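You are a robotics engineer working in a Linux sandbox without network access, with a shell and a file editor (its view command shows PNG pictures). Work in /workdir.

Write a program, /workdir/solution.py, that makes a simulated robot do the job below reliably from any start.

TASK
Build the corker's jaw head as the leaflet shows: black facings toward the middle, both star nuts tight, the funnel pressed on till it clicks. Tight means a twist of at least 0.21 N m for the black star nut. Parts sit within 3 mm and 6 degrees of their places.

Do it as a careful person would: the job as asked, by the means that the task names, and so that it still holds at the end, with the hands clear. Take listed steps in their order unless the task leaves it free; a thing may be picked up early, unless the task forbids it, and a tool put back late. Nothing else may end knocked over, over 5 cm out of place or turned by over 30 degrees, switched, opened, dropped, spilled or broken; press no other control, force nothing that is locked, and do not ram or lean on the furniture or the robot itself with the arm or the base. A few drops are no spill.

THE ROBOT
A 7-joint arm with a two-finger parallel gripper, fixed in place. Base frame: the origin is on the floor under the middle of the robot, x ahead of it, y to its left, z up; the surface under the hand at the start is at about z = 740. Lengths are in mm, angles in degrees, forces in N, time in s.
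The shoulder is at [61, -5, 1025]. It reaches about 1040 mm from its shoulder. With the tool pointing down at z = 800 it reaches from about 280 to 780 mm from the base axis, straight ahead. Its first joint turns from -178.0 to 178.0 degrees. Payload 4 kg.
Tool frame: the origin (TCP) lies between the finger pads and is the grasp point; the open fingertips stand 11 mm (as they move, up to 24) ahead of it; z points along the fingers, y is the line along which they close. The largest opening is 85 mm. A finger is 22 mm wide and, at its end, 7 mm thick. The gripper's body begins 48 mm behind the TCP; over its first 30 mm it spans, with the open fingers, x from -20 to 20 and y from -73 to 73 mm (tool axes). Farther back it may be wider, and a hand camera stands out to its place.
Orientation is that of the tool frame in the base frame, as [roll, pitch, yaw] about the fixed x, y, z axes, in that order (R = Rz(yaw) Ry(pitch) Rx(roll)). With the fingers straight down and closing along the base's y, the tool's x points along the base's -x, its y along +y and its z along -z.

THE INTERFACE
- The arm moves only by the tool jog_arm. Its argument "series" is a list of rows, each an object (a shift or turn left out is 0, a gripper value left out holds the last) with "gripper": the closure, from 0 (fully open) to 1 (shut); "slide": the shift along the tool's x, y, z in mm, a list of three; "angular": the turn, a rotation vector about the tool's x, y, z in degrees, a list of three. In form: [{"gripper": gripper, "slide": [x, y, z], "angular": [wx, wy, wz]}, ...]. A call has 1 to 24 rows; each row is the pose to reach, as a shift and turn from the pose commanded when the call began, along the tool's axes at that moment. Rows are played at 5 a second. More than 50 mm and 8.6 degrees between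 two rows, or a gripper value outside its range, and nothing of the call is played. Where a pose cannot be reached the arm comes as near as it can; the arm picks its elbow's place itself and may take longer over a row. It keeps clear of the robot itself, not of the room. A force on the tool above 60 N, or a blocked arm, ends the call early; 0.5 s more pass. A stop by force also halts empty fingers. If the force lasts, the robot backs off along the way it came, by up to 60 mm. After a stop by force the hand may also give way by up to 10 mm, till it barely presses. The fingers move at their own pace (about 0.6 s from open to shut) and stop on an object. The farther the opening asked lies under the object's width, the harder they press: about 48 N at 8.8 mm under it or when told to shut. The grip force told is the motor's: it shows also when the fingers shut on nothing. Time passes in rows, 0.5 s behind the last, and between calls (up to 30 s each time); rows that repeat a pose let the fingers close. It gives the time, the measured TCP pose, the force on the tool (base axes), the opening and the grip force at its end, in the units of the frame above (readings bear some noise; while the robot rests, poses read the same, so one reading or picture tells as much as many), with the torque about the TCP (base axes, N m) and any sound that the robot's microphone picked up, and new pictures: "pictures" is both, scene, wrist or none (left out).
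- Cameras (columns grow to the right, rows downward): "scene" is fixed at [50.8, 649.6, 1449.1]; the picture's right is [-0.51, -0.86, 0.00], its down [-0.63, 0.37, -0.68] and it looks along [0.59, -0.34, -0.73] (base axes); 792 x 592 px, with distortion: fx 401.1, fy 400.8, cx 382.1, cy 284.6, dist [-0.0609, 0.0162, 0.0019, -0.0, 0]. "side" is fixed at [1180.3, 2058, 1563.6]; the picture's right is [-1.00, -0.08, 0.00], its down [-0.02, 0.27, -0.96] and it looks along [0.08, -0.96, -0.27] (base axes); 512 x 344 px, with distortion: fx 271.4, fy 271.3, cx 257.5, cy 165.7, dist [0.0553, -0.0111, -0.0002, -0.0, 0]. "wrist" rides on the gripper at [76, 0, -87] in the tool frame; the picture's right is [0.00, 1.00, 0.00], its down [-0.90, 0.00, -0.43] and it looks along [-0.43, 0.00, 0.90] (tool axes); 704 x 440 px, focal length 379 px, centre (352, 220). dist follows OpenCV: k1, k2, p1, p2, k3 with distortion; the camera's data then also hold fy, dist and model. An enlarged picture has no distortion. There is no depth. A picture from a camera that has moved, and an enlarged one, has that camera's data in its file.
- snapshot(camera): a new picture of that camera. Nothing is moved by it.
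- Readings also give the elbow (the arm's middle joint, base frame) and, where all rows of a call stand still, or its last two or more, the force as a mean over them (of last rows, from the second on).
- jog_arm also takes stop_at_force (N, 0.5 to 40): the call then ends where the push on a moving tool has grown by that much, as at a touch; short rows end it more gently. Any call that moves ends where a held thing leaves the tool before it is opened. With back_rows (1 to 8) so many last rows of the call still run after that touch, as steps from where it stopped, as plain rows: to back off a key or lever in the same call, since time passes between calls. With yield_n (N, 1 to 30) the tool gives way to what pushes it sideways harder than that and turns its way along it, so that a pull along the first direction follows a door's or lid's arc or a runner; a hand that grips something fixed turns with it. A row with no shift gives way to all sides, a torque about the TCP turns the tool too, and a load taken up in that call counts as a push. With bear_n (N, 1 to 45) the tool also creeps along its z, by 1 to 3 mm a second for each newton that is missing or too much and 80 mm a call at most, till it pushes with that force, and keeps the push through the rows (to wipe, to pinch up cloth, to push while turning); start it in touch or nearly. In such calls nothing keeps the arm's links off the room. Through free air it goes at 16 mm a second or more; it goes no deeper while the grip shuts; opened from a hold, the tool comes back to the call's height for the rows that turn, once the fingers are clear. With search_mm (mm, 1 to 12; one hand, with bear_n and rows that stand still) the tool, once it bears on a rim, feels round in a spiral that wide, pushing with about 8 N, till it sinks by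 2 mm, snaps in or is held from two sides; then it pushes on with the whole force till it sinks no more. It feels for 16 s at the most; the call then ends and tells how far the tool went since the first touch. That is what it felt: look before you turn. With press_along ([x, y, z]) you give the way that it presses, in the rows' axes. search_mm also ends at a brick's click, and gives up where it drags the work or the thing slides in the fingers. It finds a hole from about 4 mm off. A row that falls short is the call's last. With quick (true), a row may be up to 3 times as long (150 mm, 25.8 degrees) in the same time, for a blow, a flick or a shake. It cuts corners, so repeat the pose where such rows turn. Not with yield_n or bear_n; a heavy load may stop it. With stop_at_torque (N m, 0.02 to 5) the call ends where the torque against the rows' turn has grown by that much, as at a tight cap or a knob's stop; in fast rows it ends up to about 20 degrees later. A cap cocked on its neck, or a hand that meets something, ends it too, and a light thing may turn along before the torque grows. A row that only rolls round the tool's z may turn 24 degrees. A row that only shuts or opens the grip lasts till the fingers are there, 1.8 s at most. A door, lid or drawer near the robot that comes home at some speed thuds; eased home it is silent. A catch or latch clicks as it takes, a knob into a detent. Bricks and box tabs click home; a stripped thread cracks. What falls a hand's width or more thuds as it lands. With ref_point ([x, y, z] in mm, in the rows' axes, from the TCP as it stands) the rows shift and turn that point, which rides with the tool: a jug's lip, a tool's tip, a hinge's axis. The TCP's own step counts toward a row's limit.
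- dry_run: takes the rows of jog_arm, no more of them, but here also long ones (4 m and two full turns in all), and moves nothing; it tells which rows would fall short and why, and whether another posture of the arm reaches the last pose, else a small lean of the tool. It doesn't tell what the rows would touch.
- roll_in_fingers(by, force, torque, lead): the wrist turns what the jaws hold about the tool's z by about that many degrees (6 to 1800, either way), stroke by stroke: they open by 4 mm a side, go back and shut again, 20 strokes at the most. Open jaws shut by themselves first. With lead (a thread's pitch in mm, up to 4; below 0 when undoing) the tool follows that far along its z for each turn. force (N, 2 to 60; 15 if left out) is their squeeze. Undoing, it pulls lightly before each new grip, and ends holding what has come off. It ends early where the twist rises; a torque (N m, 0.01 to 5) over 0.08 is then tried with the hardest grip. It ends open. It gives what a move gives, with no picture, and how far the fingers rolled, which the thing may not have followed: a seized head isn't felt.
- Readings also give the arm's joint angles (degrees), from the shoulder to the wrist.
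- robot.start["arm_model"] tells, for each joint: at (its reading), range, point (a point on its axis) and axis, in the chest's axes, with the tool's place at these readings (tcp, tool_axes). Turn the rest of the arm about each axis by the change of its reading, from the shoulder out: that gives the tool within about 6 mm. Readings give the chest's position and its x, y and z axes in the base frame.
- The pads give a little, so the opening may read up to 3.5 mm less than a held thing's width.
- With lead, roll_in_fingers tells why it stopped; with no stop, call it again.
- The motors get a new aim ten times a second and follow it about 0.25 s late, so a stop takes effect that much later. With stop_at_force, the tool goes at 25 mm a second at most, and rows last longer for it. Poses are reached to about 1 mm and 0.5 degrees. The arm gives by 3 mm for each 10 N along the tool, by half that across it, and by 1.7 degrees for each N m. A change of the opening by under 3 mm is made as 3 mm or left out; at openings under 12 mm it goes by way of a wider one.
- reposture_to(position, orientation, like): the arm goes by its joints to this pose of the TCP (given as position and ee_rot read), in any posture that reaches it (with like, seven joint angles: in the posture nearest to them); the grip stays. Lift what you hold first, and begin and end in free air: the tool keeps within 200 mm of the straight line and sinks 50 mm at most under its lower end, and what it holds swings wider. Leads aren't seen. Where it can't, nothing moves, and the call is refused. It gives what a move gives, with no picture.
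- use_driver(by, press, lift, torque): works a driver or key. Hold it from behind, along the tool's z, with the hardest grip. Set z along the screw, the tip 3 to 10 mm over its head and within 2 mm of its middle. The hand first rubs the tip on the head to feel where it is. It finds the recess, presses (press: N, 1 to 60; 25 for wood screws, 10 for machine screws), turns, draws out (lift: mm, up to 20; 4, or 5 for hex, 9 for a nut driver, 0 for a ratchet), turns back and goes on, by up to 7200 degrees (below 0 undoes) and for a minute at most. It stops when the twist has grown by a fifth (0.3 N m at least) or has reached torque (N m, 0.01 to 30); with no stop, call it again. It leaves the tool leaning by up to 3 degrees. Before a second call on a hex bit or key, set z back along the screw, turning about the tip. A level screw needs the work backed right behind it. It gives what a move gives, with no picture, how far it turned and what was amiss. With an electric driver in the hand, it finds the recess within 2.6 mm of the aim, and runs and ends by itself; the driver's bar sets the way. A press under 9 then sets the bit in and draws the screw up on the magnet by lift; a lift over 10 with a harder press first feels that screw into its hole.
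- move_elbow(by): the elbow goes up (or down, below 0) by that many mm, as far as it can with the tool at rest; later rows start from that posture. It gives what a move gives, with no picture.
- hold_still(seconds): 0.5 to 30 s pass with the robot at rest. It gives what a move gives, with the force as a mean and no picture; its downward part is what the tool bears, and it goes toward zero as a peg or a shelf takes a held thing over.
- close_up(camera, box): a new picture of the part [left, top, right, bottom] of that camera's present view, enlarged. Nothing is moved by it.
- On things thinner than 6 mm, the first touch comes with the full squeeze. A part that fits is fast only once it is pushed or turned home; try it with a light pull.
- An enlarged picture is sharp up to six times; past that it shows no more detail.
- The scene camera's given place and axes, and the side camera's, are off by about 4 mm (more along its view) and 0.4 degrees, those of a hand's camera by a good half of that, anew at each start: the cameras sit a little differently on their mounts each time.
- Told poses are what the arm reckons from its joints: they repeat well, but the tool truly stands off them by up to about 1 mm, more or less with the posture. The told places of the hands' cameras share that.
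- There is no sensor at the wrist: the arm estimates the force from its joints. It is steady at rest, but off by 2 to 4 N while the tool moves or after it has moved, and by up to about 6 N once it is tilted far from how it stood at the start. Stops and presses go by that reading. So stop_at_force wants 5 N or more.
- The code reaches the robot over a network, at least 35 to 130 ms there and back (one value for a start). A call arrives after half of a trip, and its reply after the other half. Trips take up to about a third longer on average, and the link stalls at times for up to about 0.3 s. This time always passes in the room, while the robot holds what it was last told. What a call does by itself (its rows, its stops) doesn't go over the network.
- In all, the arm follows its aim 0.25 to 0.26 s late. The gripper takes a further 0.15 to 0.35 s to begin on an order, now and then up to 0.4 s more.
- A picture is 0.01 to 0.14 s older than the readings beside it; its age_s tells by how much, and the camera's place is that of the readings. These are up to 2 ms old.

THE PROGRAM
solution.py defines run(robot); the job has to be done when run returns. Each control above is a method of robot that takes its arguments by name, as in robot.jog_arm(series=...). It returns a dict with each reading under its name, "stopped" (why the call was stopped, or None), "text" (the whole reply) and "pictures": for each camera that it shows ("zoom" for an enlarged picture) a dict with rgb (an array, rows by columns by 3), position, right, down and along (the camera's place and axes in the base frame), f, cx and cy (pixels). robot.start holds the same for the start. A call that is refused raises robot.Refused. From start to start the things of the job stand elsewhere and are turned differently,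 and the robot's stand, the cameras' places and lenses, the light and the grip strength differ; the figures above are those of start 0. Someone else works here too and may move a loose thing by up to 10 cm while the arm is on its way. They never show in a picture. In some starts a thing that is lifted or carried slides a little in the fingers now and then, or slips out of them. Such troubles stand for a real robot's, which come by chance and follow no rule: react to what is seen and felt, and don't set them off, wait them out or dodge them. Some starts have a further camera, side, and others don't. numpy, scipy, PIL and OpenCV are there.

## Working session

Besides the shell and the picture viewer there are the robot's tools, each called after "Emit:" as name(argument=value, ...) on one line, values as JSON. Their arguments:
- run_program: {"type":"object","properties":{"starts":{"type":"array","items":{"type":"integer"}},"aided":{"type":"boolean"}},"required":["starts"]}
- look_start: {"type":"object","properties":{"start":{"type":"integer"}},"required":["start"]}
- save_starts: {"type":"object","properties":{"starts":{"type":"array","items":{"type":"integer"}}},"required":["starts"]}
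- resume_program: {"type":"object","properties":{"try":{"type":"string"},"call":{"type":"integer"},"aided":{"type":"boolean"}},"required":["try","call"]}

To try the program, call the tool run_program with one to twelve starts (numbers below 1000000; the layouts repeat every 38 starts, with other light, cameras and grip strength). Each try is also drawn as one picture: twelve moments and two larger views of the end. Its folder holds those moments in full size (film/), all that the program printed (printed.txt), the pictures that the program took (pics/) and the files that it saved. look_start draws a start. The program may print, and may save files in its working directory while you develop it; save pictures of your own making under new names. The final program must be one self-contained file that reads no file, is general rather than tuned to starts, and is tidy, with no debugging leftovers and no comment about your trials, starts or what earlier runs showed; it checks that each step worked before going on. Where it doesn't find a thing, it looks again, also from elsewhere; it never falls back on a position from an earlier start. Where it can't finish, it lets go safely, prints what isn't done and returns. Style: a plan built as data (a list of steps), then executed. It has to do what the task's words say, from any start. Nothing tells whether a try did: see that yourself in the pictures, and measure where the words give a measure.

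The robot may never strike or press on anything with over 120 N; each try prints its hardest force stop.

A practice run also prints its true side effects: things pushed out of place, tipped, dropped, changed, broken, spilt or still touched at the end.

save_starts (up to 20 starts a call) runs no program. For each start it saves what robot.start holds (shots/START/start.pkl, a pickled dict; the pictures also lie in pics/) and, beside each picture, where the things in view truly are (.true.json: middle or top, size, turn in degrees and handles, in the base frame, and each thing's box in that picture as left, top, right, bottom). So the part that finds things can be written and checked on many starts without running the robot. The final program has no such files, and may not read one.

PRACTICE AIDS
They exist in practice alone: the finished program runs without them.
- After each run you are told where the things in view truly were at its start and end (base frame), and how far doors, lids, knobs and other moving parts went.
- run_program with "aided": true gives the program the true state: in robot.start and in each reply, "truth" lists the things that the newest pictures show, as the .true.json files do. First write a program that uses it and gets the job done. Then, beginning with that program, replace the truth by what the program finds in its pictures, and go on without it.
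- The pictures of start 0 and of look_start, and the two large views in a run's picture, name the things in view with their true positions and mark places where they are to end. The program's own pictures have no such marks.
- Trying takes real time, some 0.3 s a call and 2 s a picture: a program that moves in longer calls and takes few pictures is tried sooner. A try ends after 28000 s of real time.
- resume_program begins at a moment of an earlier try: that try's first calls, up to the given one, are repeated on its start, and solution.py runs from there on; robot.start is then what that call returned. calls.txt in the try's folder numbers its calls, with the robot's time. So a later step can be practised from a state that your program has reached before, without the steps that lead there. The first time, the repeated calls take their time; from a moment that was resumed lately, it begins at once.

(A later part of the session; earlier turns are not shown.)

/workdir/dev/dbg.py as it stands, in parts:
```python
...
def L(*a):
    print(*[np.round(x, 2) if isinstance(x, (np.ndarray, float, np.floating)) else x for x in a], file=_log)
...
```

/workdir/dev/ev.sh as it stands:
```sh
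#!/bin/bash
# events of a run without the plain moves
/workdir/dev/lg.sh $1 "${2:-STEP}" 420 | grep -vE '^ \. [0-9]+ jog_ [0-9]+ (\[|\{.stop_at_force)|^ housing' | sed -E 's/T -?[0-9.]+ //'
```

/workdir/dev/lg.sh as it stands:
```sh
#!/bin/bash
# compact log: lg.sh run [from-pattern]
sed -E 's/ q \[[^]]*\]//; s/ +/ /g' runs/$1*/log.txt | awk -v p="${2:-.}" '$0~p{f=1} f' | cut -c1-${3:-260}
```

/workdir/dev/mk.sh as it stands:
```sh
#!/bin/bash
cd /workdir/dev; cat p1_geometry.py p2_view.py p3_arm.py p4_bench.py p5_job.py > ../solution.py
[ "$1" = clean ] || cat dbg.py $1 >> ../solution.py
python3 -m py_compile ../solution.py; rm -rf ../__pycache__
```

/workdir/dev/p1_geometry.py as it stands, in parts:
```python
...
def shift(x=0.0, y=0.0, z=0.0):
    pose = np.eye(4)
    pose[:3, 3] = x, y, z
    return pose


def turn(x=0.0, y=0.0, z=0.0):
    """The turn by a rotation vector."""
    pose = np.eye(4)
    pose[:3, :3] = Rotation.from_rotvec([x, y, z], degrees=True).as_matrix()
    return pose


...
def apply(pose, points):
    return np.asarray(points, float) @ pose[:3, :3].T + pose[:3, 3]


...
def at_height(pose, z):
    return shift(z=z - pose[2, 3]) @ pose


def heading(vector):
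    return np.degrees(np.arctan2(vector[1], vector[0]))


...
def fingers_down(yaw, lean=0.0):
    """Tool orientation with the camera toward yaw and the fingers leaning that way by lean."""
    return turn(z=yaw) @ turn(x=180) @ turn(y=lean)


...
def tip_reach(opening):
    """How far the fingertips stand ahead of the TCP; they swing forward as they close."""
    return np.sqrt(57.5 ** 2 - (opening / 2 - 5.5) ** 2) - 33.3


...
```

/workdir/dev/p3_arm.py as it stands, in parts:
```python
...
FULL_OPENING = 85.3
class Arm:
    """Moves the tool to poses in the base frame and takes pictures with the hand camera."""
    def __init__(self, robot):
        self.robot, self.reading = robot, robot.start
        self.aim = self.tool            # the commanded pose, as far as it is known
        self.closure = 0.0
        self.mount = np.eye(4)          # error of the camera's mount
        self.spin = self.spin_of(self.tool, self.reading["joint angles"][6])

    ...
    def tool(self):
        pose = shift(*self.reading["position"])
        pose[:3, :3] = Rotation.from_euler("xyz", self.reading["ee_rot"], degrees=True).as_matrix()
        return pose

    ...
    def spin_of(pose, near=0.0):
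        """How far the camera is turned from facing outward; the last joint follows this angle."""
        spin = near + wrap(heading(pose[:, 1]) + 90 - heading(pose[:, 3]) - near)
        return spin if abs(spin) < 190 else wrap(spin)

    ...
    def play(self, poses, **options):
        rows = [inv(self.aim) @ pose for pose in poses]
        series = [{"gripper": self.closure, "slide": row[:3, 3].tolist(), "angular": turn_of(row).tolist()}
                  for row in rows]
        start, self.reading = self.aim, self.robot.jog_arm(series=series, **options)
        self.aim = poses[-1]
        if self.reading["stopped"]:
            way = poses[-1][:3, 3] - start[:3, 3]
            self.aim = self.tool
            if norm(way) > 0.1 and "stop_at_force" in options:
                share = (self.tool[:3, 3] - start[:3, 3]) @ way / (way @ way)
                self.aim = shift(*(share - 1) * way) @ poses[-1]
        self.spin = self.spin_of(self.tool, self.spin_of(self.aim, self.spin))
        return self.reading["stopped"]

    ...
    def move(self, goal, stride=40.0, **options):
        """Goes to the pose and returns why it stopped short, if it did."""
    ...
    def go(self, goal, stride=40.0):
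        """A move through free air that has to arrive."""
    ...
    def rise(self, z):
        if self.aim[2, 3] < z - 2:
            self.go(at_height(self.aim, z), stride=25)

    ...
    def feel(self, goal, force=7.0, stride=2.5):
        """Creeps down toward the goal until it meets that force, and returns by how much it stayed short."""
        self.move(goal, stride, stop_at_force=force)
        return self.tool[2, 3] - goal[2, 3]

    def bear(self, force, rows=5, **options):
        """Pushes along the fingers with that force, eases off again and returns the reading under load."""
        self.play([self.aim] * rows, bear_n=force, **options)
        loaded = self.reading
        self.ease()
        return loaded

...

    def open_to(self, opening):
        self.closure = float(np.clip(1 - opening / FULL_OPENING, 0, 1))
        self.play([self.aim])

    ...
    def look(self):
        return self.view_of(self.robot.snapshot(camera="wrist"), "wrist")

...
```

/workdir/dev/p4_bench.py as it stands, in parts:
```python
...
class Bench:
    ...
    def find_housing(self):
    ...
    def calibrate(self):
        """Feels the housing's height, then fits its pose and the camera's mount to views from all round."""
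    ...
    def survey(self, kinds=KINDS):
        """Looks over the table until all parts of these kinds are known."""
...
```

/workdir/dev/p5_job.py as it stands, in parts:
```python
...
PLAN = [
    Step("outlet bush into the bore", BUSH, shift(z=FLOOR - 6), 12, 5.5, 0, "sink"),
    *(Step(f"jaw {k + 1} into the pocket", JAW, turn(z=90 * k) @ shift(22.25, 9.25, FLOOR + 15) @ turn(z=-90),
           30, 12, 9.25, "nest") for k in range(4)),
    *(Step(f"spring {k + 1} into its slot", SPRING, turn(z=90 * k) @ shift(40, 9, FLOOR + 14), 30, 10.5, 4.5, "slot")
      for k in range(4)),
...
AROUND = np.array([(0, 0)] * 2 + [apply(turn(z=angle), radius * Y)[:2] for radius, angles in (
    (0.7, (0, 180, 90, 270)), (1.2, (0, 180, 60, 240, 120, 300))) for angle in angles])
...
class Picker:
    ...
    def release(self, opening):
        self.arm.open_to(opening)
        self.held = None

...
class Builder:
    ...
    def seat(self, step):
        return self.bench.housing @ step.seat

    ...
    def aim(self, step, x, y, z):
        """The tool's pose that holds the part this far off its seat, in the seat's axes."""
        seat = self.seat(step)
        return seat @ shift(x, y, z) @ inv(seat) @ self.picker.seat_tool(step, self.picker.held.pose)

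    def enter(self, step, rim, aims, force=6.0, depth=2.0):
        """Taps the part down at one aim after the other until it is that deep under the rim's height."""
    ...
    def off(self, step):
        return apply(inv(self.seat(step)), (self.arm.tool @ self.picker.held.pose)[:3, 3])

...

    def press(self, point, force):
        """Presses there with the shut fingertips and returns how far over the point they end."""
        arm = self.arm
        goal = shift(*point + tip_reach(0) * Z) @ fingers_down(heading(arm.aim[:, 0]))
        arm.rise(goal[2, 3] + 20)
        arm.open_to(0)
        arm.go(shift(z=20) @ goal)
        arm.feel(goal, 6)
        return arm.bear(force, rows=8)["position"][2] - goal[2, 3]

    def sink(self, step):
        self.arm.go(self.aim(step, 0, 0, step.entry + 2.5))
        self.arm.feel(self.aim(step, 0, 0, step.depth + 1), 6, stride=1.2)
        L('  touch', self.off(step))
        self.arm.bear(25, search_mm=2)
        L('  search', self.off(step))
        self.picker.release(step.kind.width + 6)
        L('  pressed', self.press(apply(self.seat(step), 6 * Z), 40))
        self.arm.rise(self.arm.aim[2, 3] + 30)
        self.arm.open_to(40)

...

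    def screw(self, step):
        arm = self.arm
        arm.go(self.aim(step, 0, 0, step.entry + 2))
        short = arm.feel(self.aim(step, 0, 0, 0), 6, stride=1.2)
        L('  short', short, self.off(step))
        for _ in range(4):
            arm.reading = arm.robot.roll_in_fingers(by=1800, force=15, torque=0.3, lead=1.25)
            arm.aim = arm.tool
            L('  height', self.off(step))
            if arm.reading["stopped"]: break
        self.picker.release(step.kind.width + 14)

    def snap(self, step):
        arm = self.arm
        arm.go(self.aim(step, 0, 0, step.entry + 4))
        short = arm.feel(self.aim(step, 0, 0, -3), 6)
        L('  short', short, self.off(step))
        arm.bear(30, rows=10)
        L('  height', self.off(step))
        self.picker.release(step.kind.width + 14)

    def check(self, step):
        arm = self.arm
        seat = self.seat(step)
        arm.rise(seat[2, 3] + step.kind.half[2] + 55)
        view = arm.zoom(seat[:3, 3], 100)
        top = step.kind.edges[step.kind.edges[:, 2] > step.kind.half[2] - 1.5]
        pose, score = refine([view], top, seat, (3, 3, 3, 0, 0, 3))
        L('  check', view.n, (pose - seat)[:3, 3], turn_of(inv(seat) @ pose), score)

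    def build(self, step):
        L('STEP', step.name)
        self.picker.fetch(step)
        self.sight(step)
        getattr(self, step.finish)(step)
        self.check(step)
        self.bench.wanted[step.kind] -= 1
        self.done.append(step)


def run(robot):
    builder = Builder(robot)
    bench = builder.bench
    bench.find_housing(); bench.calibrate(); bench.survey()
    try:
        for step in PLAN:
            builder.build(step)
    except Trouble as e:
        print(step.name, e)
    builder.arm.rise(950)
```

```bash
cd /workdir; dev/ev.sh 017 | grep -E 'touch|search|tap|STEP|press' | head -34 | cut -c1-330; dev/lg.sh 017 'STEP cover' 600 | grep -vE '^ \. [0-9]+ jog_ [0-9]+ \[.* $|housing'
```

```text
STEP outlet bush into the bore
 touch [ 0.19 -0.24 10.7 ]
 . 66 jog_ 5 {'bear_n': 25, 'search_mm': 2} [569.3, -0.9, 785.0] [180.0, -0.2, -0.2] F [0.1, 3.0, -2.0] w 22.3 37.9 mean force: [-2.31, 2.59, 8.23] | the tool went since the first touch: [-0.9, -0.8, -5.7] | stopped in row 5: it sank and bears again, or is held from two sides; the commanded pose is now the measured one
 search [-0.44 -0.85 5. ]
 pressed -0.2
STEP jaw 1 into the pocket
 tap 1.5 -1.5 [ 1.29 -1.85 9.64]
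STEP jaw 2 into the pocket
 tap 0.4 -1.5 [ 0.36 -1.38 9.3 ]
STEP jaw 3 into the pocket
 tap 0.4 -1.5 [ 0.25 -1.85 9.69]
STEP jaw 4 into the pocket
 tap 0.4 -0.4 [ 0.04 -0.37 9.91]
STEP spring 1 into its slot
 tap -0.4 0.0 [-0.52 0.04 9.31]
STEP spring 2 into its slot
 tap -0.4 0.0 [-0.27 -0.16 13.2 ]
 tap -0.4 0.0 [-0.46 -0.37 13.3 ]
 tap -0.4 0.7 [-0.67 0.62 9.1 ]
STEP spring 3 into its slot
 tap -0.4 0.0 [-0.67 0.03 9.5 ]
STEP spring 4 into its slot
 tap -0.4 0.0 [-0.43 0.54 13.3 ]
 tap -0.4 0.0 [-0.34 0.29 9.3 ]
STEP cover onto the studs
 tap 0.0 0.0 [ 0.12 -0.24 10.2 ]
STEP star nut 1 tight
STEP star nut 2 tight
STEP funnel pressed into the cover
STEP cover onto the studs
 fit 269 cover [ 657.57 -251.07 755.96 90.22 0. ] 0.98
 . 271 jog_ 11 {'stop_at_force': 10} [657.6, -251.2, 772.0] [-180.0, 0.1, -89.9] F [-1.4, 1.6, -0.7] T 0.09 w 78.1 0.1 
 . 272 jog_ 1 [657.6, -251.2, 772.2] [-180.0, 0.1, -89.9] F [-2.0, 1.2, 1.0] T 0.03 w 56.2 39.9 mean force: [-1.82, 1.28, -0.33]
 free 277 [0.06 0.72 0.03] [ 0.04 0.34 -0.02] 1.0
 inhand 277 [ 0.06 0.73 -0. ] [-0. 0. -0.02] 1.0
 hoff [ 0.19 -0.54 0. ] -0.18 0.18
 . 279 jog_ 7 {'stop_at_force': 8} [570.4, -0.6, 821.4] [-180.0, 0.1, -90.0] F [-0.5, 0.0, -1.1] T -0.09 w 56.2 39.7 
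 tap 0.0 0.0 [ 0.12 -0.24 10.2 ]
 . 280 jog_ 5 {'stop_at_force': 8} [570.3, -0.8, 811.7] [-180.0, 0.1, -90.0] F [-0.3, 1.7, 1.4] T -0.14 w 56.2 40.0 
 . 281 jog_ 1 {'stop_at_force': 18} [570.3, -0.9, 811.7] [-180.0, 0.0, -90.3] F [-0.9, 0.7, 3.0] T 0.0 w 56.2 39.5 
 bed 1.2 [-0.21 -0.14 0.5 ]
 . 282 jog_ 1 [570.1, -0.8, 811.8] [179.9, 0.0, -90.3] F [-0.1, 0.4, 0.7] T -0.08 w 61.2 0.1 mean force: [-0.17, 0.59, 0.36]
 check 284 [-0.04 -0.13 0.68] [0. 0. 0.05] 0.99
STEP star nut 1 tight
 fit 288 star nut [419.05 16.43 747.96 3.88 0. ] 1.0
 . 290 jog_ 16 {'stop_at_force': 10} [419.4, 16.9, 767.9] [180.0, -0.2, 3.7] F [0.5, 0.8, -0.7] T 0.19 w 52.6 0.0 
 . 291 jog_ 1 [419.3, 16.9, 768.0] [-180.0, -0.2, 4.2] F [0.0, -0.1, -1.4] T 0.21 w 29.5 37.8 mean force: [0.14, -0.09, -1.37]
 free 296 [-1.07 0.12 1.58] [ 0.05 -0.27 0.15] 0.97
 inhand 296 [0.12 0. 0. ] [ 0. -0. -0.13] 0.96
 hoff [0.13 0.36 0. ] 0.15 0.17
 . 298 jog_ 9 {'stop_at_force': 6} [569.8, 76.0, 834.2] [180.0, 0.0, -0.2] F [0.2, 2.6, 0.6] T 0.03 w 29.5 38.3 stopped in row 4: the force on the tool changed by as much as was asked; the commanded pose now lies on the row's line, as far along as the tool got
 short 7.2 [-0.06 0.29 7.2 ]
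 . 299 roll 0 {'by': 1800, 'force': 15, 'torque': 0.3, 'lead': 1.25} [569.9, 75.8, 831.6] [-179.8, -0.1, 169.4] F [0.8, 2.1, -1.4] T -0.02 w 44.3 0.0 mean force: [0.71, 2.17, -1.51] | fingers rolled: 910.0 | strokes: 6
 height [ 0.45 -0.02 4.6 ]
 . 300 roll 0 {'by': 1800, 'force': 15, 'torque': 0.3, 'lead': 1.25} [569.6, 75.5, 829.4] [179.2, -0.5, 169.1] F [-1.1, 1.3, 1.0] T 0.04 w 44.3 0.1 mean force: [-1.25, 1.4, 1.1] | fingers rolled: 720.0 | strokes: 5
 height [0.08 0.05 2.4 ]
 . 301 roll 0 {'by': 1800, 'force': 15, 'torque': 0.3, 'lead': 1.25} [569.4, 75.6, 828.1] [-179.9, 0.9, -84.6] F [-0.5, 2.0, 0.2] T 0.02 w 43.9 0.0 mean force: [-0.62, 1.93, 0.54] | fingers rolled: 296.0 | strokes: 4 | stopped: the twist at the wrist rose to the torque asked for
 height [-0.25 0.43 1.11]
 . 302 jog_ 1 [569.4, 75.6, 828.1] [-179.9, 0.9, -84.6] F [-0.5, 1.7, 0.2] T 0.02 w 43.9 0.1 mean force: [-0.53, 1.9, 0.34]
 check 304 [-0.81 0.52 -1.05] [0. 0. 1.45] 0.64
STEP star nut 2 tight
 fit 307 star nut [ 396.54 -156.25 747.96 1.11 0. ] 1.0
 . 309 jog_ 16 {'stop_at_force': 10} [396.1, -156.1, 768.5] [179.9, 0.1, 1.1] F [-0.3, 1.2, 0.7] T -0.12 w 51.8 0.1 
 . 310 jog_ 1 [397.1, -156.7, 768.8] [179.9, 0.1, 1.1] F [-0.4, 1.6, 0.3] T -0.16 w 29.5 38.3 mean force: [-0.57, 1.37, 0.67]
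 free 315 [-1.44 0.27 1.7 ] [ 0.03 -0.4 0.15] 0.99
 inhand 315 [-0.14 0.09 -0. ] [-0. 0. -0.05] 0.95
 hoff [-0.13 -0.4 0. ] 0.12 0.19
 . 317 jog_ 9 {'stop_at_force': 6} [570.5, -76.3, 835.1] [-180.0, -0.2, 0.1] F [-1.6, 2.3, 0.0] T -0.12 w 29.5 37.2 stopped in row 4: the force on the tool changed by as much as was asked; the commanded pose now lies on the row's line, as far along as the tool got
 short 7.3 [0.39 0.3 7.3 ]
 . 318 roll 0 {'by': 1800, 'force': 15, 'torque': 0.3, 'lead': 1.25} [570.4, -76.9, 832.8] [-179.7, -0.1, 149.3] F [0.8, 1.3, -1.2] T 0.05 w 44.3 0.0 mean force: [0.32, 1.42, -0.74] | fingers rolled: 930.0 | strokes: 6
 height [ 1.39 -0.55 5. ]
 . 319 roll 0 {'by': 1800, 'force': 15, 'torque': 0.3, 'lead': 1.25} [569.9, -77.0, 830.7] [179.4, -0.4, 148.9] F [-1.6, 2.8, 0.5] T -0.11 w 44.3 0.1 mean force: [-1.39, 2.9, 0.23] | fingers rolled: 900.0 | strokes: 6
 height [ 0.96 -0.31 2.9 ]
 . 320 roll 0 {'by': 1800, 'force': 15, 'torque': 0.3, 'lead': 1.25} [569.7, -76.7, 830.6] [-179.7, 0.8, -90.9] F [0.4, 1.7, 0.8] T 0.05 w 43.6 0.1 mean force: [0.31, 1.45, 0.81] | fingers rolled: 95.0 | strokes: 3 | stopped: the twist at the wrist rose to the torque asked for
 height [0.21 0.93 2.81]
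 . 321 jog_ 1 [569.7, -76.7, 830.5] [-179.7, 0.8, -90.9] F [0.5, 1.4, 0.7] T 0.05 w 43.6 0.0 mean force: [0.3, 1.47, 0.86]
 check 323 [-0.34 0.31 -0.88] [0. 0. 1.32] 0.62
STEP funnel pressed into the cover
 fit 326 funnel [718.67 96.94 756.96 0.18 0. ] 0.74
 . 328 jog_ 8 {'stop_at_force': 10} [718.4, 97.7, 782.9] [179.9, 0.1, 4.1] F [0.5, 1.5, 0.0] T -0.04 w 71.6 0.0 
 . 329 jog_ 1 [718.2, 96.7, 783.2] [-179.8, 0.0, 3.8] F [0.6, 1.5, 1.1] T -0.06 w 50.0 25.5 mean force: [0.47, 1.46, 0.66]
 free 334 [ 0.5 0.19 -0.42] [-0.01 0.77 0. ] 0.61
 inhand 334 [0.04 0.18 0. ] [0. 0. 0.] 0.64
 hoff [-0.01 -0.07 0. ] -0.15 0.23
 . 336 jog_ 6 {'stop_at_force': 6} [569.0, -0.4, 837.2] [-179.9, 0.0, 0.1] F [-0.1, 1.0, 0.5] T -0.02 w 50.0 24.9 stopped in row 6: the force on the tool changed by as much as was asked; the commanded pose now lies on the row's line, as far along as the tool got
 short 5.0 [0.09 0.22 2. ]
 . 337 jog_ 10 {'bear_n': 30} [569.7, -0.6, 833.4] [-179.9, -0.6, 0.1] F [-7.4, 3.1, 29.8] T -0.02 w 50.0 25.9 mean force: [-6.16, 2.62, 24.66] | heard: snap
 height [ 1.03 0.02 -1.7 ]
 . 341 jog_ 1 [568.3, -1.2, 832.2] [-179.8, -0.2, -0.1] F [-0.8, 1.0, -0.9] T 0.02 w 64.1 0.1 mean force: [0.06, 1.96, 0.29]
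 check 343 [-0.2 0.2 -0.03] [ 0. 0. -0.] 0.98
pics 71 cpu 13.13
```

```bash
cd /workdir; ls runs/017_start0/film; tail -50 runs/017_start0/calls.txt | cut -c1-150 | grep -n -iE 'roll'; cat > dev/x2.py <<'E'
def _run(robot):
    arm=Arm(robot); arm.closure=1-44/85.3
    print(robot.start.get('truth'))
    arm.open_to(0)
    L('base',arm.reading['ft_torque'])
    def twist(a):
        arm.play([arm.aim@turn(z=a)]*3); L('TW',a,round(heading(arm.tool[:,0]),1),arm.reading['ft_torque'][2],arm.reading['text'].count('heard'))
    for a in [1.5]*14+[-1.5]*10+[1.5]*8+[3]*14: twist(a)
    arm.open_to(60); arm.rise(900); r=robot.snapshot(camera='wrist'); print([t for t in r['truth'] if 'nut' in t['name']])
E
dev/mk.sh x2.py
```

```text
00_0s.png
01_22s.png
02_46s.png
03_85s.png
04_111s.png
05_138s.png
06_174s.png
07_216s.png
08_270s.png
09_373s.png
10_572s.png
11_786s.png
5:299 472.4 s roll_in_fingers
6:300 532.8 s roll_in_fingers
7:301 572.1 s roll_in_fingers
24:318 658.4 s roll_in_fingers
25:319 730.9 s roll_in_fingers
26:320 756.4 s roll_in_fingers
```

View /workdir/runs/017_start0/film.png

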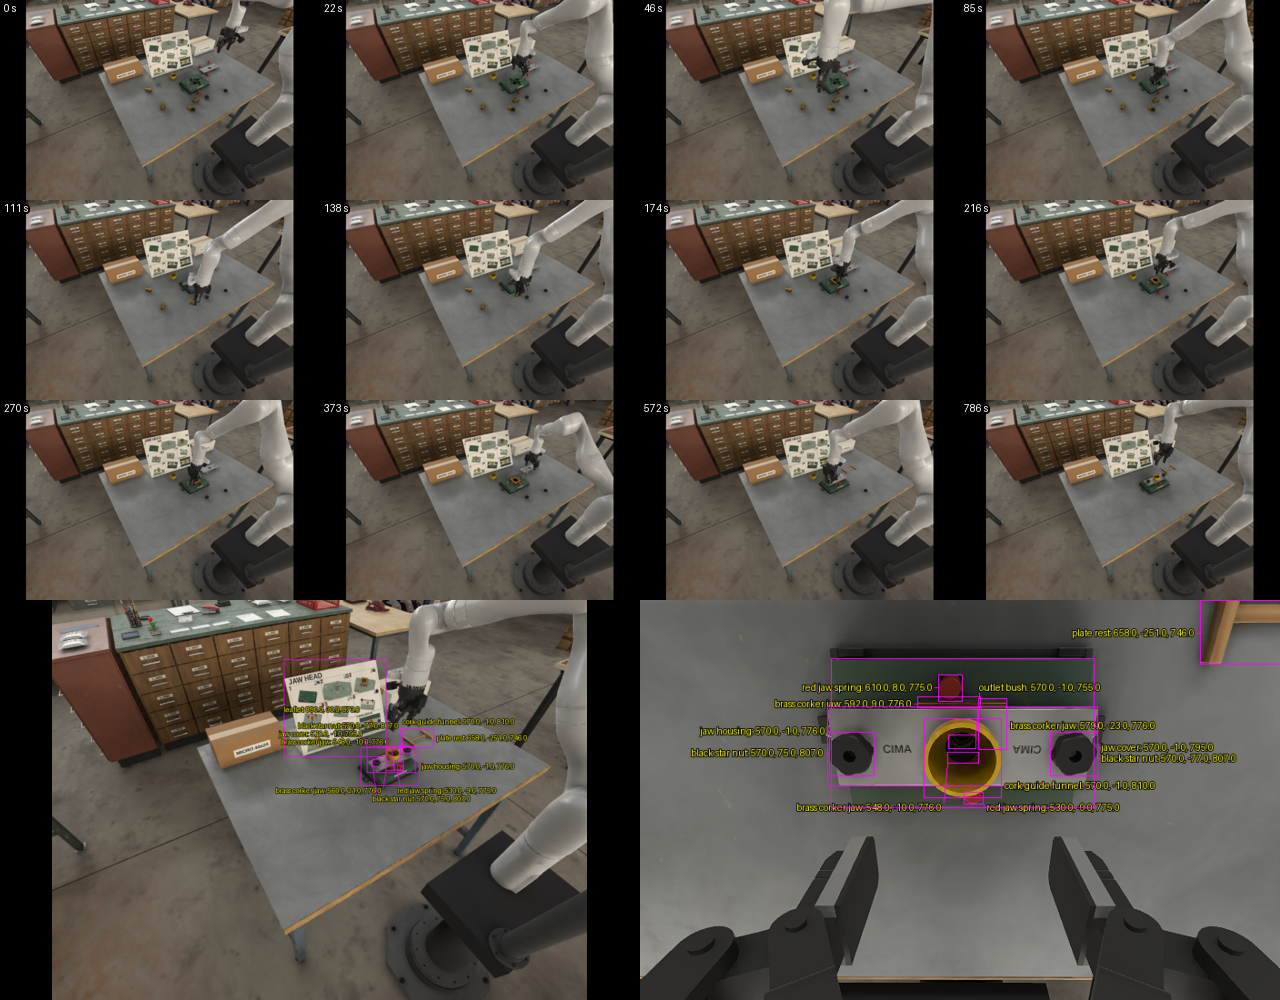

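Emit:
resume_program(try="017_start0", call=301, aided=true)

```text
start 0: the program ran to its end; ended at 637 s after 50 calls; force stops 0; side effects: none; picture: runs/018_start0/film.png
truly, at the start (base frame, mm): outlet bush middle [704.0, 241.0, 746.0], turned 126.0 degrees; brass corker jaw middle [503.0, 332.0, 755.0], turned 124.0 degrees; red jaw spring middle [735.0, -326.0, 754.0], turned 149.0 degrees; brass corker jaw middle [395.0, 180.0, 755.0], turned -136.0 degrees; red jaw spring middle [722.0, -198.0, 754.0], turned 32.0 degrees; brass corker jaw middle [433.0, 107.0, 755.0], turned 76.0 degrees; red jaw spring middle [599.0, -175.0, 754.0], turned -77.0 degrees; brass corker jaw middle [684.0, 340.0, 755.0], turned 39.0 degrees; red jaw spring middle [479.0, 39.0, 754.0], turned 42.0 degrees; jaw cover middle [658.0, -251.0, 756.0], turned -90.0 degrees; black star nut middle [420.0, 17.0, 748.0], turned 64.0 degrees; black star nut middle [397.0, -156.0, 748.0], turned -119.0 degrees; cork guide funnel middle [719.0, 97.0, 757.0], turned -28.0 degrees; jaw housing middle [570.0, 0.0, 776.0], turned -90.0 degrees; plate rest middle [658.0, -251.0, 746.0], turned -90.0 degrees; leaflet middle [890.0, 30.0, 873.0], turned -93.0 degrees
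truly, at the end (base frame, mm): outlet bush middle [570.0, 0.0, 755.0], turned 105.0 degrees; brass corker jaw middle [548.0, -10.0, 776.0], turned 90.0 degrees; brass corker jaw middle [592.0, 9.0, 776.0], turned -90.0 degrees; red jaw spring middle [530.0, -9.0, 775.0], turned 51.0 degrees; brass corker jaw middle [560.0, 22.0, 776.0], turned 0.0 degrees; brass corker jaw middle [579.0, -23.0, 776.0], turned 180.0 degrees; red jaw spring middle [610.0, 8.0, 775.0], turned 39.0 degrees; jaw cover middle [570.0, 0.0, 795.0], turned -90.0 degrees; black star nut middle [570.0, 76.0, 807.0], turned -101.0 degrees; black star nut middle [397.0, -156.0, 748.0], turned -119.0 degrees; cork guide funnel middle [719.0, 97.0, 757.0], turned -28.0 degrees; jaw housing middle [570.0, 0.0, 776.0], turned -90.0 degrees; leaflet middle [890.0, 30.0, 873.0], turned -93.0 degrees; plate rest middle [658.0, -251.0, 746.0], turned -90.0 degrees
12.0], 'yaw': 106.0, 'tilt': 0, 'foot_top_z': [749.0, 761.0]}, {'name': 'brass corker jaw', 'centre': [548.0, -10.0, 776.0], 'size': [44.0, 18.0, 30.0], 'yaw': 90.0, 'tilt': 0, 'foot_top_z': [761.0, 791.0]}, {'name': 'red jaw spring', 'centre': [579.0, -40.0, 775.0], 'size': [16.0, 16.0, 28.0], 'yaw': -91.0, 'tilt': 0, 'foot_top_z': [761.0, 789.0]}, {'name': 'brass corker jaw', 'centre': [592.0, 9.0, 776.0], 'size': [44.0, 18.0, 30.0], 'yaw': -90.0, 'tilt': 0, 'foot_top_z': [761.0, 791.0]}, {'name': 'red jaw spring', 'centre': [530.0, -9.0, 775.0], 'size': [16.0, 16.0, 28.0], 'yaw': 51.0, 'tilt': 0, 'foot_top_z': [761.0, 789.0]}, {'name': 'brass corker jaw', 'centre': [560.0, 22.0, 776.0], 'size': [44.0, 18.0, 30.0], 'yaw': 0.0, 'tilt': 0, 'foot_top_z': [761.0, 791.0]}, {'name': 'red jaw spring', 'centre': [561.0, 40.0, 775.0], 'size': [16.0,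 16.0, 28.0], 'yaw': -156.0, 'tilt': 0, 'foot_top_z': [761.0, 789.0]}, {'name': 'brass corker jaw', 'centre': [579.0, -23.0, 776.0], 'size': [44.0, 18.0, 30.0], 'yaw': -180.0, 'tilt': 0, 'foot_top_z': [761.0, 791.0]}, {'name': 'red jaw spring', 'centre': [610.0, 8.0, 775.0], 'size': [16.0, 16.0, 28.0], 'yaw': 39.0, 'tilt': 0, 'foot_top_z': [761.0, 789.0]}, {'name': 'jaw cover', 'centre': [570.0, 0.0, 795.0], 'size': [184.0, 56.0, 8.0], 'yaw': -90.0, 'tilt': 0, 'foot_top_z': [791.0, 799.0]}, {'name': 'black star nut', 'centre': [570.0, 75.0, 807.0], 'size': [30.0, 30.0, 16.0], 'yaw': -78.0, 'tilt': 0, 'foot_top_z': [799.0, 815.0]}, {'name': 'black star nut', 'centre': [397.0, -156.0, 748.0], 'size': [30.0, 30.0, 16.0], 'yaw': -119.0, 'tilt': 0, 'foot_top_z': [740.0, 756.0]}, {'name': 'cork guide funnel', 'centre': [719.0, 97.0, 757.0], 'size': [50.0, 50.0, 34.0], 'yaw': -28.0, 'tilt': 0, 'foot_top_z': [740.0, 774.0]}, {'name': 'jaw housing', 'centre': [570.0, -1.0, 776.0], 'size': [186.0, 116.0, 62.0], 'yaw': -90.0, 'tilt': 0, 'foot_top_z': [745.0, 807.0]}, {'name': 'leaflet', 'centre': [890.0, 30.0, 873.0], 'size': [420.0, 193.0, 265.0], 'yaw': -93.0, 'tilt': 0, 'foot_top_z': [740.0, 1005.0]}, {'name': 'plate rest', 'centre': [658.0, -251.0, 746.0], 'size': [120.0, 68.0, 12.0], 'yaw': -90.0, 'tilt': 0, 'foot_top_z': [740.0, 752.0]}]
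[{'name': 'black star nut', 'centre': [570.0, 76.0, 807.0], 'size': [30.0, 30.0, 16.0], 'yaw': -101.0, 'tilt': 0, 'foot_top_z': [799.0, 815.0]}, {'name': 'black star nut', 'centre': [397.0, -156.0, 748.0], 'size': [30.0, 30.0, 16.0], 'yaw': -119.0, 'tilt': 0, 'foot_top_z': [740.0, 756.0]}]
```

```bash
cd /workdir; grep -E '^(TW|base)' runs/018*/log.txt | awk '{printf "%s %s %s %s| ", $2,$3,$4,$5}'; grep heard runs/018*/log.txt | cut -c1-300
```

```text
[-0.6, 0.1, 0.11] | 1.5 -85.9 0.09 0| 1.5 -87.4 0.32 0| 1.5 -89.0 0.15 0| 1.5 -90.6 0.18 0| 1.5 -91.9 0.36 0| 1.5 -93.2 0.35 0| 1.5 -94.7 0.4 0| 1.5 -96.2 0.4 0| 1.5 -97.6 0.43 0| 1.5 -99.3 0.44 0| 1.5 -100.4 0.31 0| 1.5 -102.1 0.53 0| 1.5 -103.5 0.42 0| 1.5 -105.0 0.45 0| -1.5 -104.4 -0.02 0| -1.5 -103.1 -0.2 0| -1.5 -101.7 -0.08 0| -1.5 -99.9 -0.19 0| -1.5 -98.6 -0.22 0| -1.5 -96.8 -0.12 0| -1.5 -95.5 -0.11 0| -1.5 -94.2 -0.12 0| -1.5 -92.5 -0.14 0| -1.5 -90.9 -0.09 0| 1.5 -92.0 0.1 0| 1.5 -93.3 0.27 0| 1.5 -94.8 0.3 0| 1.5 -96.2 0.47 0| 1.5 -97.8 0.36 0| 1.5 -98.9 0.37 0| 1.5 -100.4 0.42 0| 1.5 -102.2 0.41 0| 3 -105.1 0.25 0| 3 -108.0 0.48 0| 3 -111.0 0.26 0| 3 -113.5 0.54 0| 3 -116.8 0.44 0| 3 -119.8 0.49 0| 3 -122.8 0.54 0| 3 -125.9 0.27 0| 3 -129.0 0.37 0| 3 -132.2 0.2 0| 3 -135.1 0.24 0| 3 -138.2 0.29 0| 3 -141.7 0.0 0| 3 -144.4 0.19 0| 
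```

```bash
cd /workdir; cat > dev/x2.py <<'E'
def _run(robot):
    arm=Arm(robot); arm.closure=1-44/85.3
    def ny(): return [t['yaw'] for t in arm.reading['truth'] if 'nut' in t['name'] and t['centre'][2]>790]
    arm.go(shift(569.8,75.5,827)@fingers_down(90))
    arm.open_to(0)
    def twist(a):
        r=robot.jog_arm(series=[{'angular':[0,0,a]}]*3); arm.reading=r
        L('TW',a,round(heading(arm.tool[:,0]),1),ny(),r['ft_torque'][2],r['gripper_force'],'HEARD' if 'heard' in r['text'] else '')
    for a in [0]+[3]*25+[-3]*20+[3]*30: twist(a)
    arm.aim=arm.tool; arm.open_to(60); arm.rise(900)
E
dev/mk.sh x2.py
```

```text
(no output)
```

Emit:
resume_program(try="017_start0", call=301, aided=true)

```text
start 0: the program ran to its end; ended at 679 s after 80 calls; force stops 0; side effects: none; picture: runs/019_start0/film.png
truly, at the start (base frame, mm): outlet bush middle [704.0, 241.0, 746.0], turned 126.0 degrees; brass corker jaw middle [503.0, 332.0, 755.0], turned 124.0 degrees; red jaw spring middle [735.0, -326.0, 754.0], turned 149.0 degrees; brass corker jaw middle [395.0, 180.0, 755.0], turned -136.0 degrees; red jaw spring middle [722.0, -198.0, 754.0], turned 32.0 degrees; brass corker jaw middle [433.0, 107.0, 755.0], turned 76.0 degrees; red jaw spring middle [599.0, -175.0, 754.0], turned -77.0 degrees; brass corker jaw middle [684.0, 340.0, 755.0], turned 39.0 degrees; red jaw spring middle [479.0, 39.0, 754.0], turned 42.0 degrees; jaw cover middle [658.0, -251.0, 756.0], turned -90.0 degrees; black star nut middle [420.0, 17.0, 748.0], turned 64.0 degrees; black star nut middle [397.0, -156.0, 748.0], turned -119.0 degrees; cork guide funnel middle [719.0, 97.0, 757.0], turned -28.0 degrees; jaw housing middle [570.0, 0.0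, 776.0], turned -90.0 degrees; plate rest middle [658.0, -251.0, 746.0], turned -90.0 degrees; leaflet middle [890.0, 30.0, 873.0], turned -93.0 degrees
truly, at the end (base frame, mm): outlet bush middle [571.0, -1.0, 755.0], turned 105.0 degrees; brass corker jaw middle [548.0, -10.0, 776.0], turned 89.0 degrees; brass corker jaw middle [592.0, 9.0, 776.0], turned -91.0 degrees; red jaw spring middle [530.0, -9.0, 775.0], turned 50.0 degrees; brass corker jaw middle [561.0, 22.0, 776.0], turned 0.0 degrees; brass corker jaw middle [579.0, -23.0, 776.0], turned 180.0 degrees; red jaw spring middle [610.0, 8.0, 775.0], turned 38.0 degrees; jaw cover middle [570.0, 0.0, 795.0], turned -91.0 degrees; black star nut middle [571.0, 75.0, 807.0], turned -104.0 degrees; black star nut middle [397.0, -156.0, 748.0], turned -119.0 degrees; cork guide funnel middle [719.0, 97.0, 757.0], turned -28.0 degrees; jaw housing middle [570.0, -1.0, 776.0], turned -91.0 degrees; leaflet middle [890.0, 30.0, 873.0], turned -93.0 degrees; plate rest middle [658.0, -251.0, 746.0], turned -90.0 degrees
```

```bash
cd /workdir; grep -E '^(TW|base)' runs/019*/log.txt | awk '{printf "%s %s %s %s %s| ", $3,$4,$5,$6,$7}'
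```

```text
89.7 [-78.0] 0.0 47.6 | 87.1 [-79.0] 0.22 47.6 | 84.3 [-81.0] 0.23 47.5 | 81.5 [-84.0] 0.19 48.2 | 78.5 [-86.0] 0.22 47.8 | 75.5 [-89.0] 0.09 47.6 | 72.7 [-91.0] 0.31 48.0 | 69.9 [-93.0] 0.42 48.0 | 66.9 [-95.0] 0.24 48.2 | 64.0 [-97.0] 0.24 47.6 | 61.0 [-99.0] 0.6 47.5 | 57.6 [-100.0] 0.17 47.4 | 54.8 [-100.0] 0.35 48.5 | 51.6 [-100.0] 0.23 47.9 | 48.5 [-100.0] 0.15 47.7 | 45.5 [-101.0] 0.21 48.1 | 42.0 [-101.0] -0.09 47.9 | 39.1 [-101.0] 0.01 48.0 | 36.5 [-101.0] 0.18 47.4 | 33.7 [-101.0] 0.21 47.9 | 30.8 [-101.0] 0.61 47.7 | 27.9 [-102.0] 0.5 48.0 | 24.9 [-102.0] 0.41 47.4 | 21.5 [-102.0] 0.58 47.6 | 18.7 [-103.0] 0.41 48.0 | 15.7 [-103.0] 0.4 47.6 | 17.4 [-102.0] -0.53 48.0 | 20.6 [-102.0] -0.35 47.0 | 23.4 [-101.0] -0.44 47.8 | 26.8 [-101.0] -0.26 48.2 | 29.9 [-101.0] 0.1 47.4 | 32.5 [-101.0] -0.31 47.5 | 35.3 [-101.0] -0.51 47.4 | 38.4 [-99.0] -0.19 47.6 | 41.6 [-96.0] -0.22 48.4 | 44.6 [-93.0] -0.08 48.4 | 47.5 [-90.0] -0.33 48.0 | 50.7 [-87.0] -0.28 48.0 | 53.5 [-84.0] -0.29 47.6 | 56.6 [-81.0] -0.22 47.4 | 59.6 [-78.0] -0.13 48.0 | 62.6 [-75.0] -0.06 47.5 | 65.8 [-72.0] -0.12 47.9 | 68.8 [-69.0] -0.06 47.7 | 72.1 [-66.0] -0.02 47.9 | 74.9 [-63.0] -0.07 47.5 | 71.9 [-66.0] 0.12 48.0 | 68.9 [-69.0] 0.14 47.4 | 66.1 [-71.0] 0.11 47.7 | 63.2 [-74.0] 0.02 47.8 | 60.2 [-77.0] 0.21 47.7 | 57.4 [-79.0] 0.15 47.4 | 54.4 [-81.0] 0.16 47.6 | 51.5 [-84.0] -0.03 47.3 | 48.6 [-86.0] 0.36 47.9 | 45.6 [-89.0] 0.26 47.9 | 42.8 [-91.0] 0.42 47.7 | 39.8 [-93.0] 0.26 48.1 | 36.9 [-96.0] 0.28 48.2 | 33.8 [-98.0] 0.69 48.1 | 31.0 [-100.0] 0.41 47.6 | 28.0 [-101.0] 0.43 47.7 | 24.9 [-102.0] 0.57 47.7 | 21.6 [-102.0] 0.56 47.9 | 18.4 [-102.0] 0.45 47.4 | 15.6 [-102.0] 0.12 47.9 | 12.4 [-102.0] 0.07 48.2 | 9.4 [-102.0] -0.27 48.0 | 6.0 [-102.0] -0.1 47.8 | 3.6 [-103.0] 0.36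 47.9 | 0.7 [-103.0] 0.34 47.8 | -2.0 [-103.0] 0.3 47.5 | -5.1 [-104.0] 0.53 48.1 | -8.2 [-104.0] 0.1 47.9 | -11.3 [-104.0] 0.16 48.2 | -14.4 [-104.0] 0.23 48.2 | 
```

```bash
cd /workdir/dev
python3 - <<'E'
s=open('p3_arm.py').read()
s=s.replace('''        self.closure = 0.0
''','''        self.closure = 0.0
        self.heard = ""                 # sounds since this was last cleared
''')
s=s.replace('''        start, self.reading = self.aim, self.robot.jog_arm(series=series, **options)
''','''        start, self.reading = self.aim, self.robot.jog_arm(series=series, **options)
        self.heard += str(self.reading.get("heard", ""))
''')
s=s.replace('''    def open_to(self, opening):''','''    def roll(self, **options):
        self.reading = self.robot.roll_in_fingers(**options)
        self.aim, self.closure = self.tool, 1 - self.opening / FULL_OPENING
        self.spin = self.spin_of(self.tool, self.reading["joint angles"][6])
        return self.reading

    def open_to(self, opening):''')
open('p3_arm.py','w').write(s)
s=open('p5_job.py').read()
a=s.index('    def screw('); b=s.index('    def check(')
s=s[:a]+'''    def screw(self, step):
        arm = self.arm
        arm.go(self.aim(step, 0, 0, step.entry + 2))
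        arm.feel(self.aim(step, 0, 0, 0), 6, stride=1.2)
        L('  short', self.off(step))
        rolled = 0
        for _ in range(6):
            reading = arm.roll(by=1800, force=15, torque=0.3, lead=1.25)
            rolled += reading["fingers rolled"]
            L('  height', self.off(step), list(reading))
            if reading["stopped"]: break
        self.picker.release(step.kind.width + 14)
        self.tighten(step)

    def stroke(self, start):
        """Turns the hand by 72 degrees in stages and returns the twist that it reads in the later ones."""
        twists = []
        for angle in range(6, 73, 6):
            self.arm.play([start @ turn(z=angle)] * 2)
            twists.append(self.arm.reading["ft_torque"][2])
        L('  twists', twists)
        return np.mean(twists[3:])

    def tighten(self, step):
        """With the hardest grip the fingers wrench the nut until they slip on it."""
        arm = self.arm
        tips = self.seat(step) @ shift(z=step.kind.half[2] - step.depth)
        start = at_height(shift(*tips[:3, 3]), tips[2, 3] + tip_reach(step.kind.width)) @ fingers_down(40)
        arm.go(start)
        idle = self.stroke(start)
        arm.go(start)
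        arm.open_to(0)
        twist = self.stroke(start) - idle
        L('  twist', twist, idle)
        arm.open_to(step.kind.width + 14)

    def snap(self, step):
        arm = self.arm
        arm.heard = ""
        self.enter(step, step.entry, AROUND, depth=3)
        arm.feel(self.aim(step, 0, 0, -2), 8)
        L('  short', self.off(step))
        self.picker.release(step.kind.width + 10)
        for force in (25, 45):
            L('  pressed', self.press(apply(self.seat(step), step.kind.half[2] * Z), force, 40), arm.heard)
            if "snap" in arm.heard: break

'''+s[b:]
a=s.index('    def press('); b=s.index('    def sink(')
s=s[:a]+'''    def press(self, point, force, opening=0.0):
        """Presses there with the fingertips and returns how far over the point they end."""
        arm = self.arm
        goal = shift(*point + tip_reach(opening) * Z) @ fingers_down(heading(arm.aim[:, 0]))
        arm.rise(goal[2, 3] + 14)
        arm.open_to(opening)
        arm.go(shift(z=14) @ goal)
        arm.feel(goal, 6)
        return arm.bear(force, rows=10)["position"][2] - goal[2, 3]

'''+s[b:]
a=s.index('def run(')
s=s[:a]+'''def run(robot):
    builder = Builder(robot)
    bench = builder.bench
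    try:
        bench.find_housing(); bench.calibrate(); bench.survey()
        for step in PLAN:
            builder.build(step)
    except Trouble as e:
        print(len(builder.done), e); L('TROUBLE', e)
        builder.arm.move(shift(z=100) @ builder.arm.aim); builder.arm.look()
    builder.arm.move(at_height(builder.arm.aim, 950))
'''
open('p5_job.py','w').write(s)
E
./mk.sh
```

```text
(no output)
```

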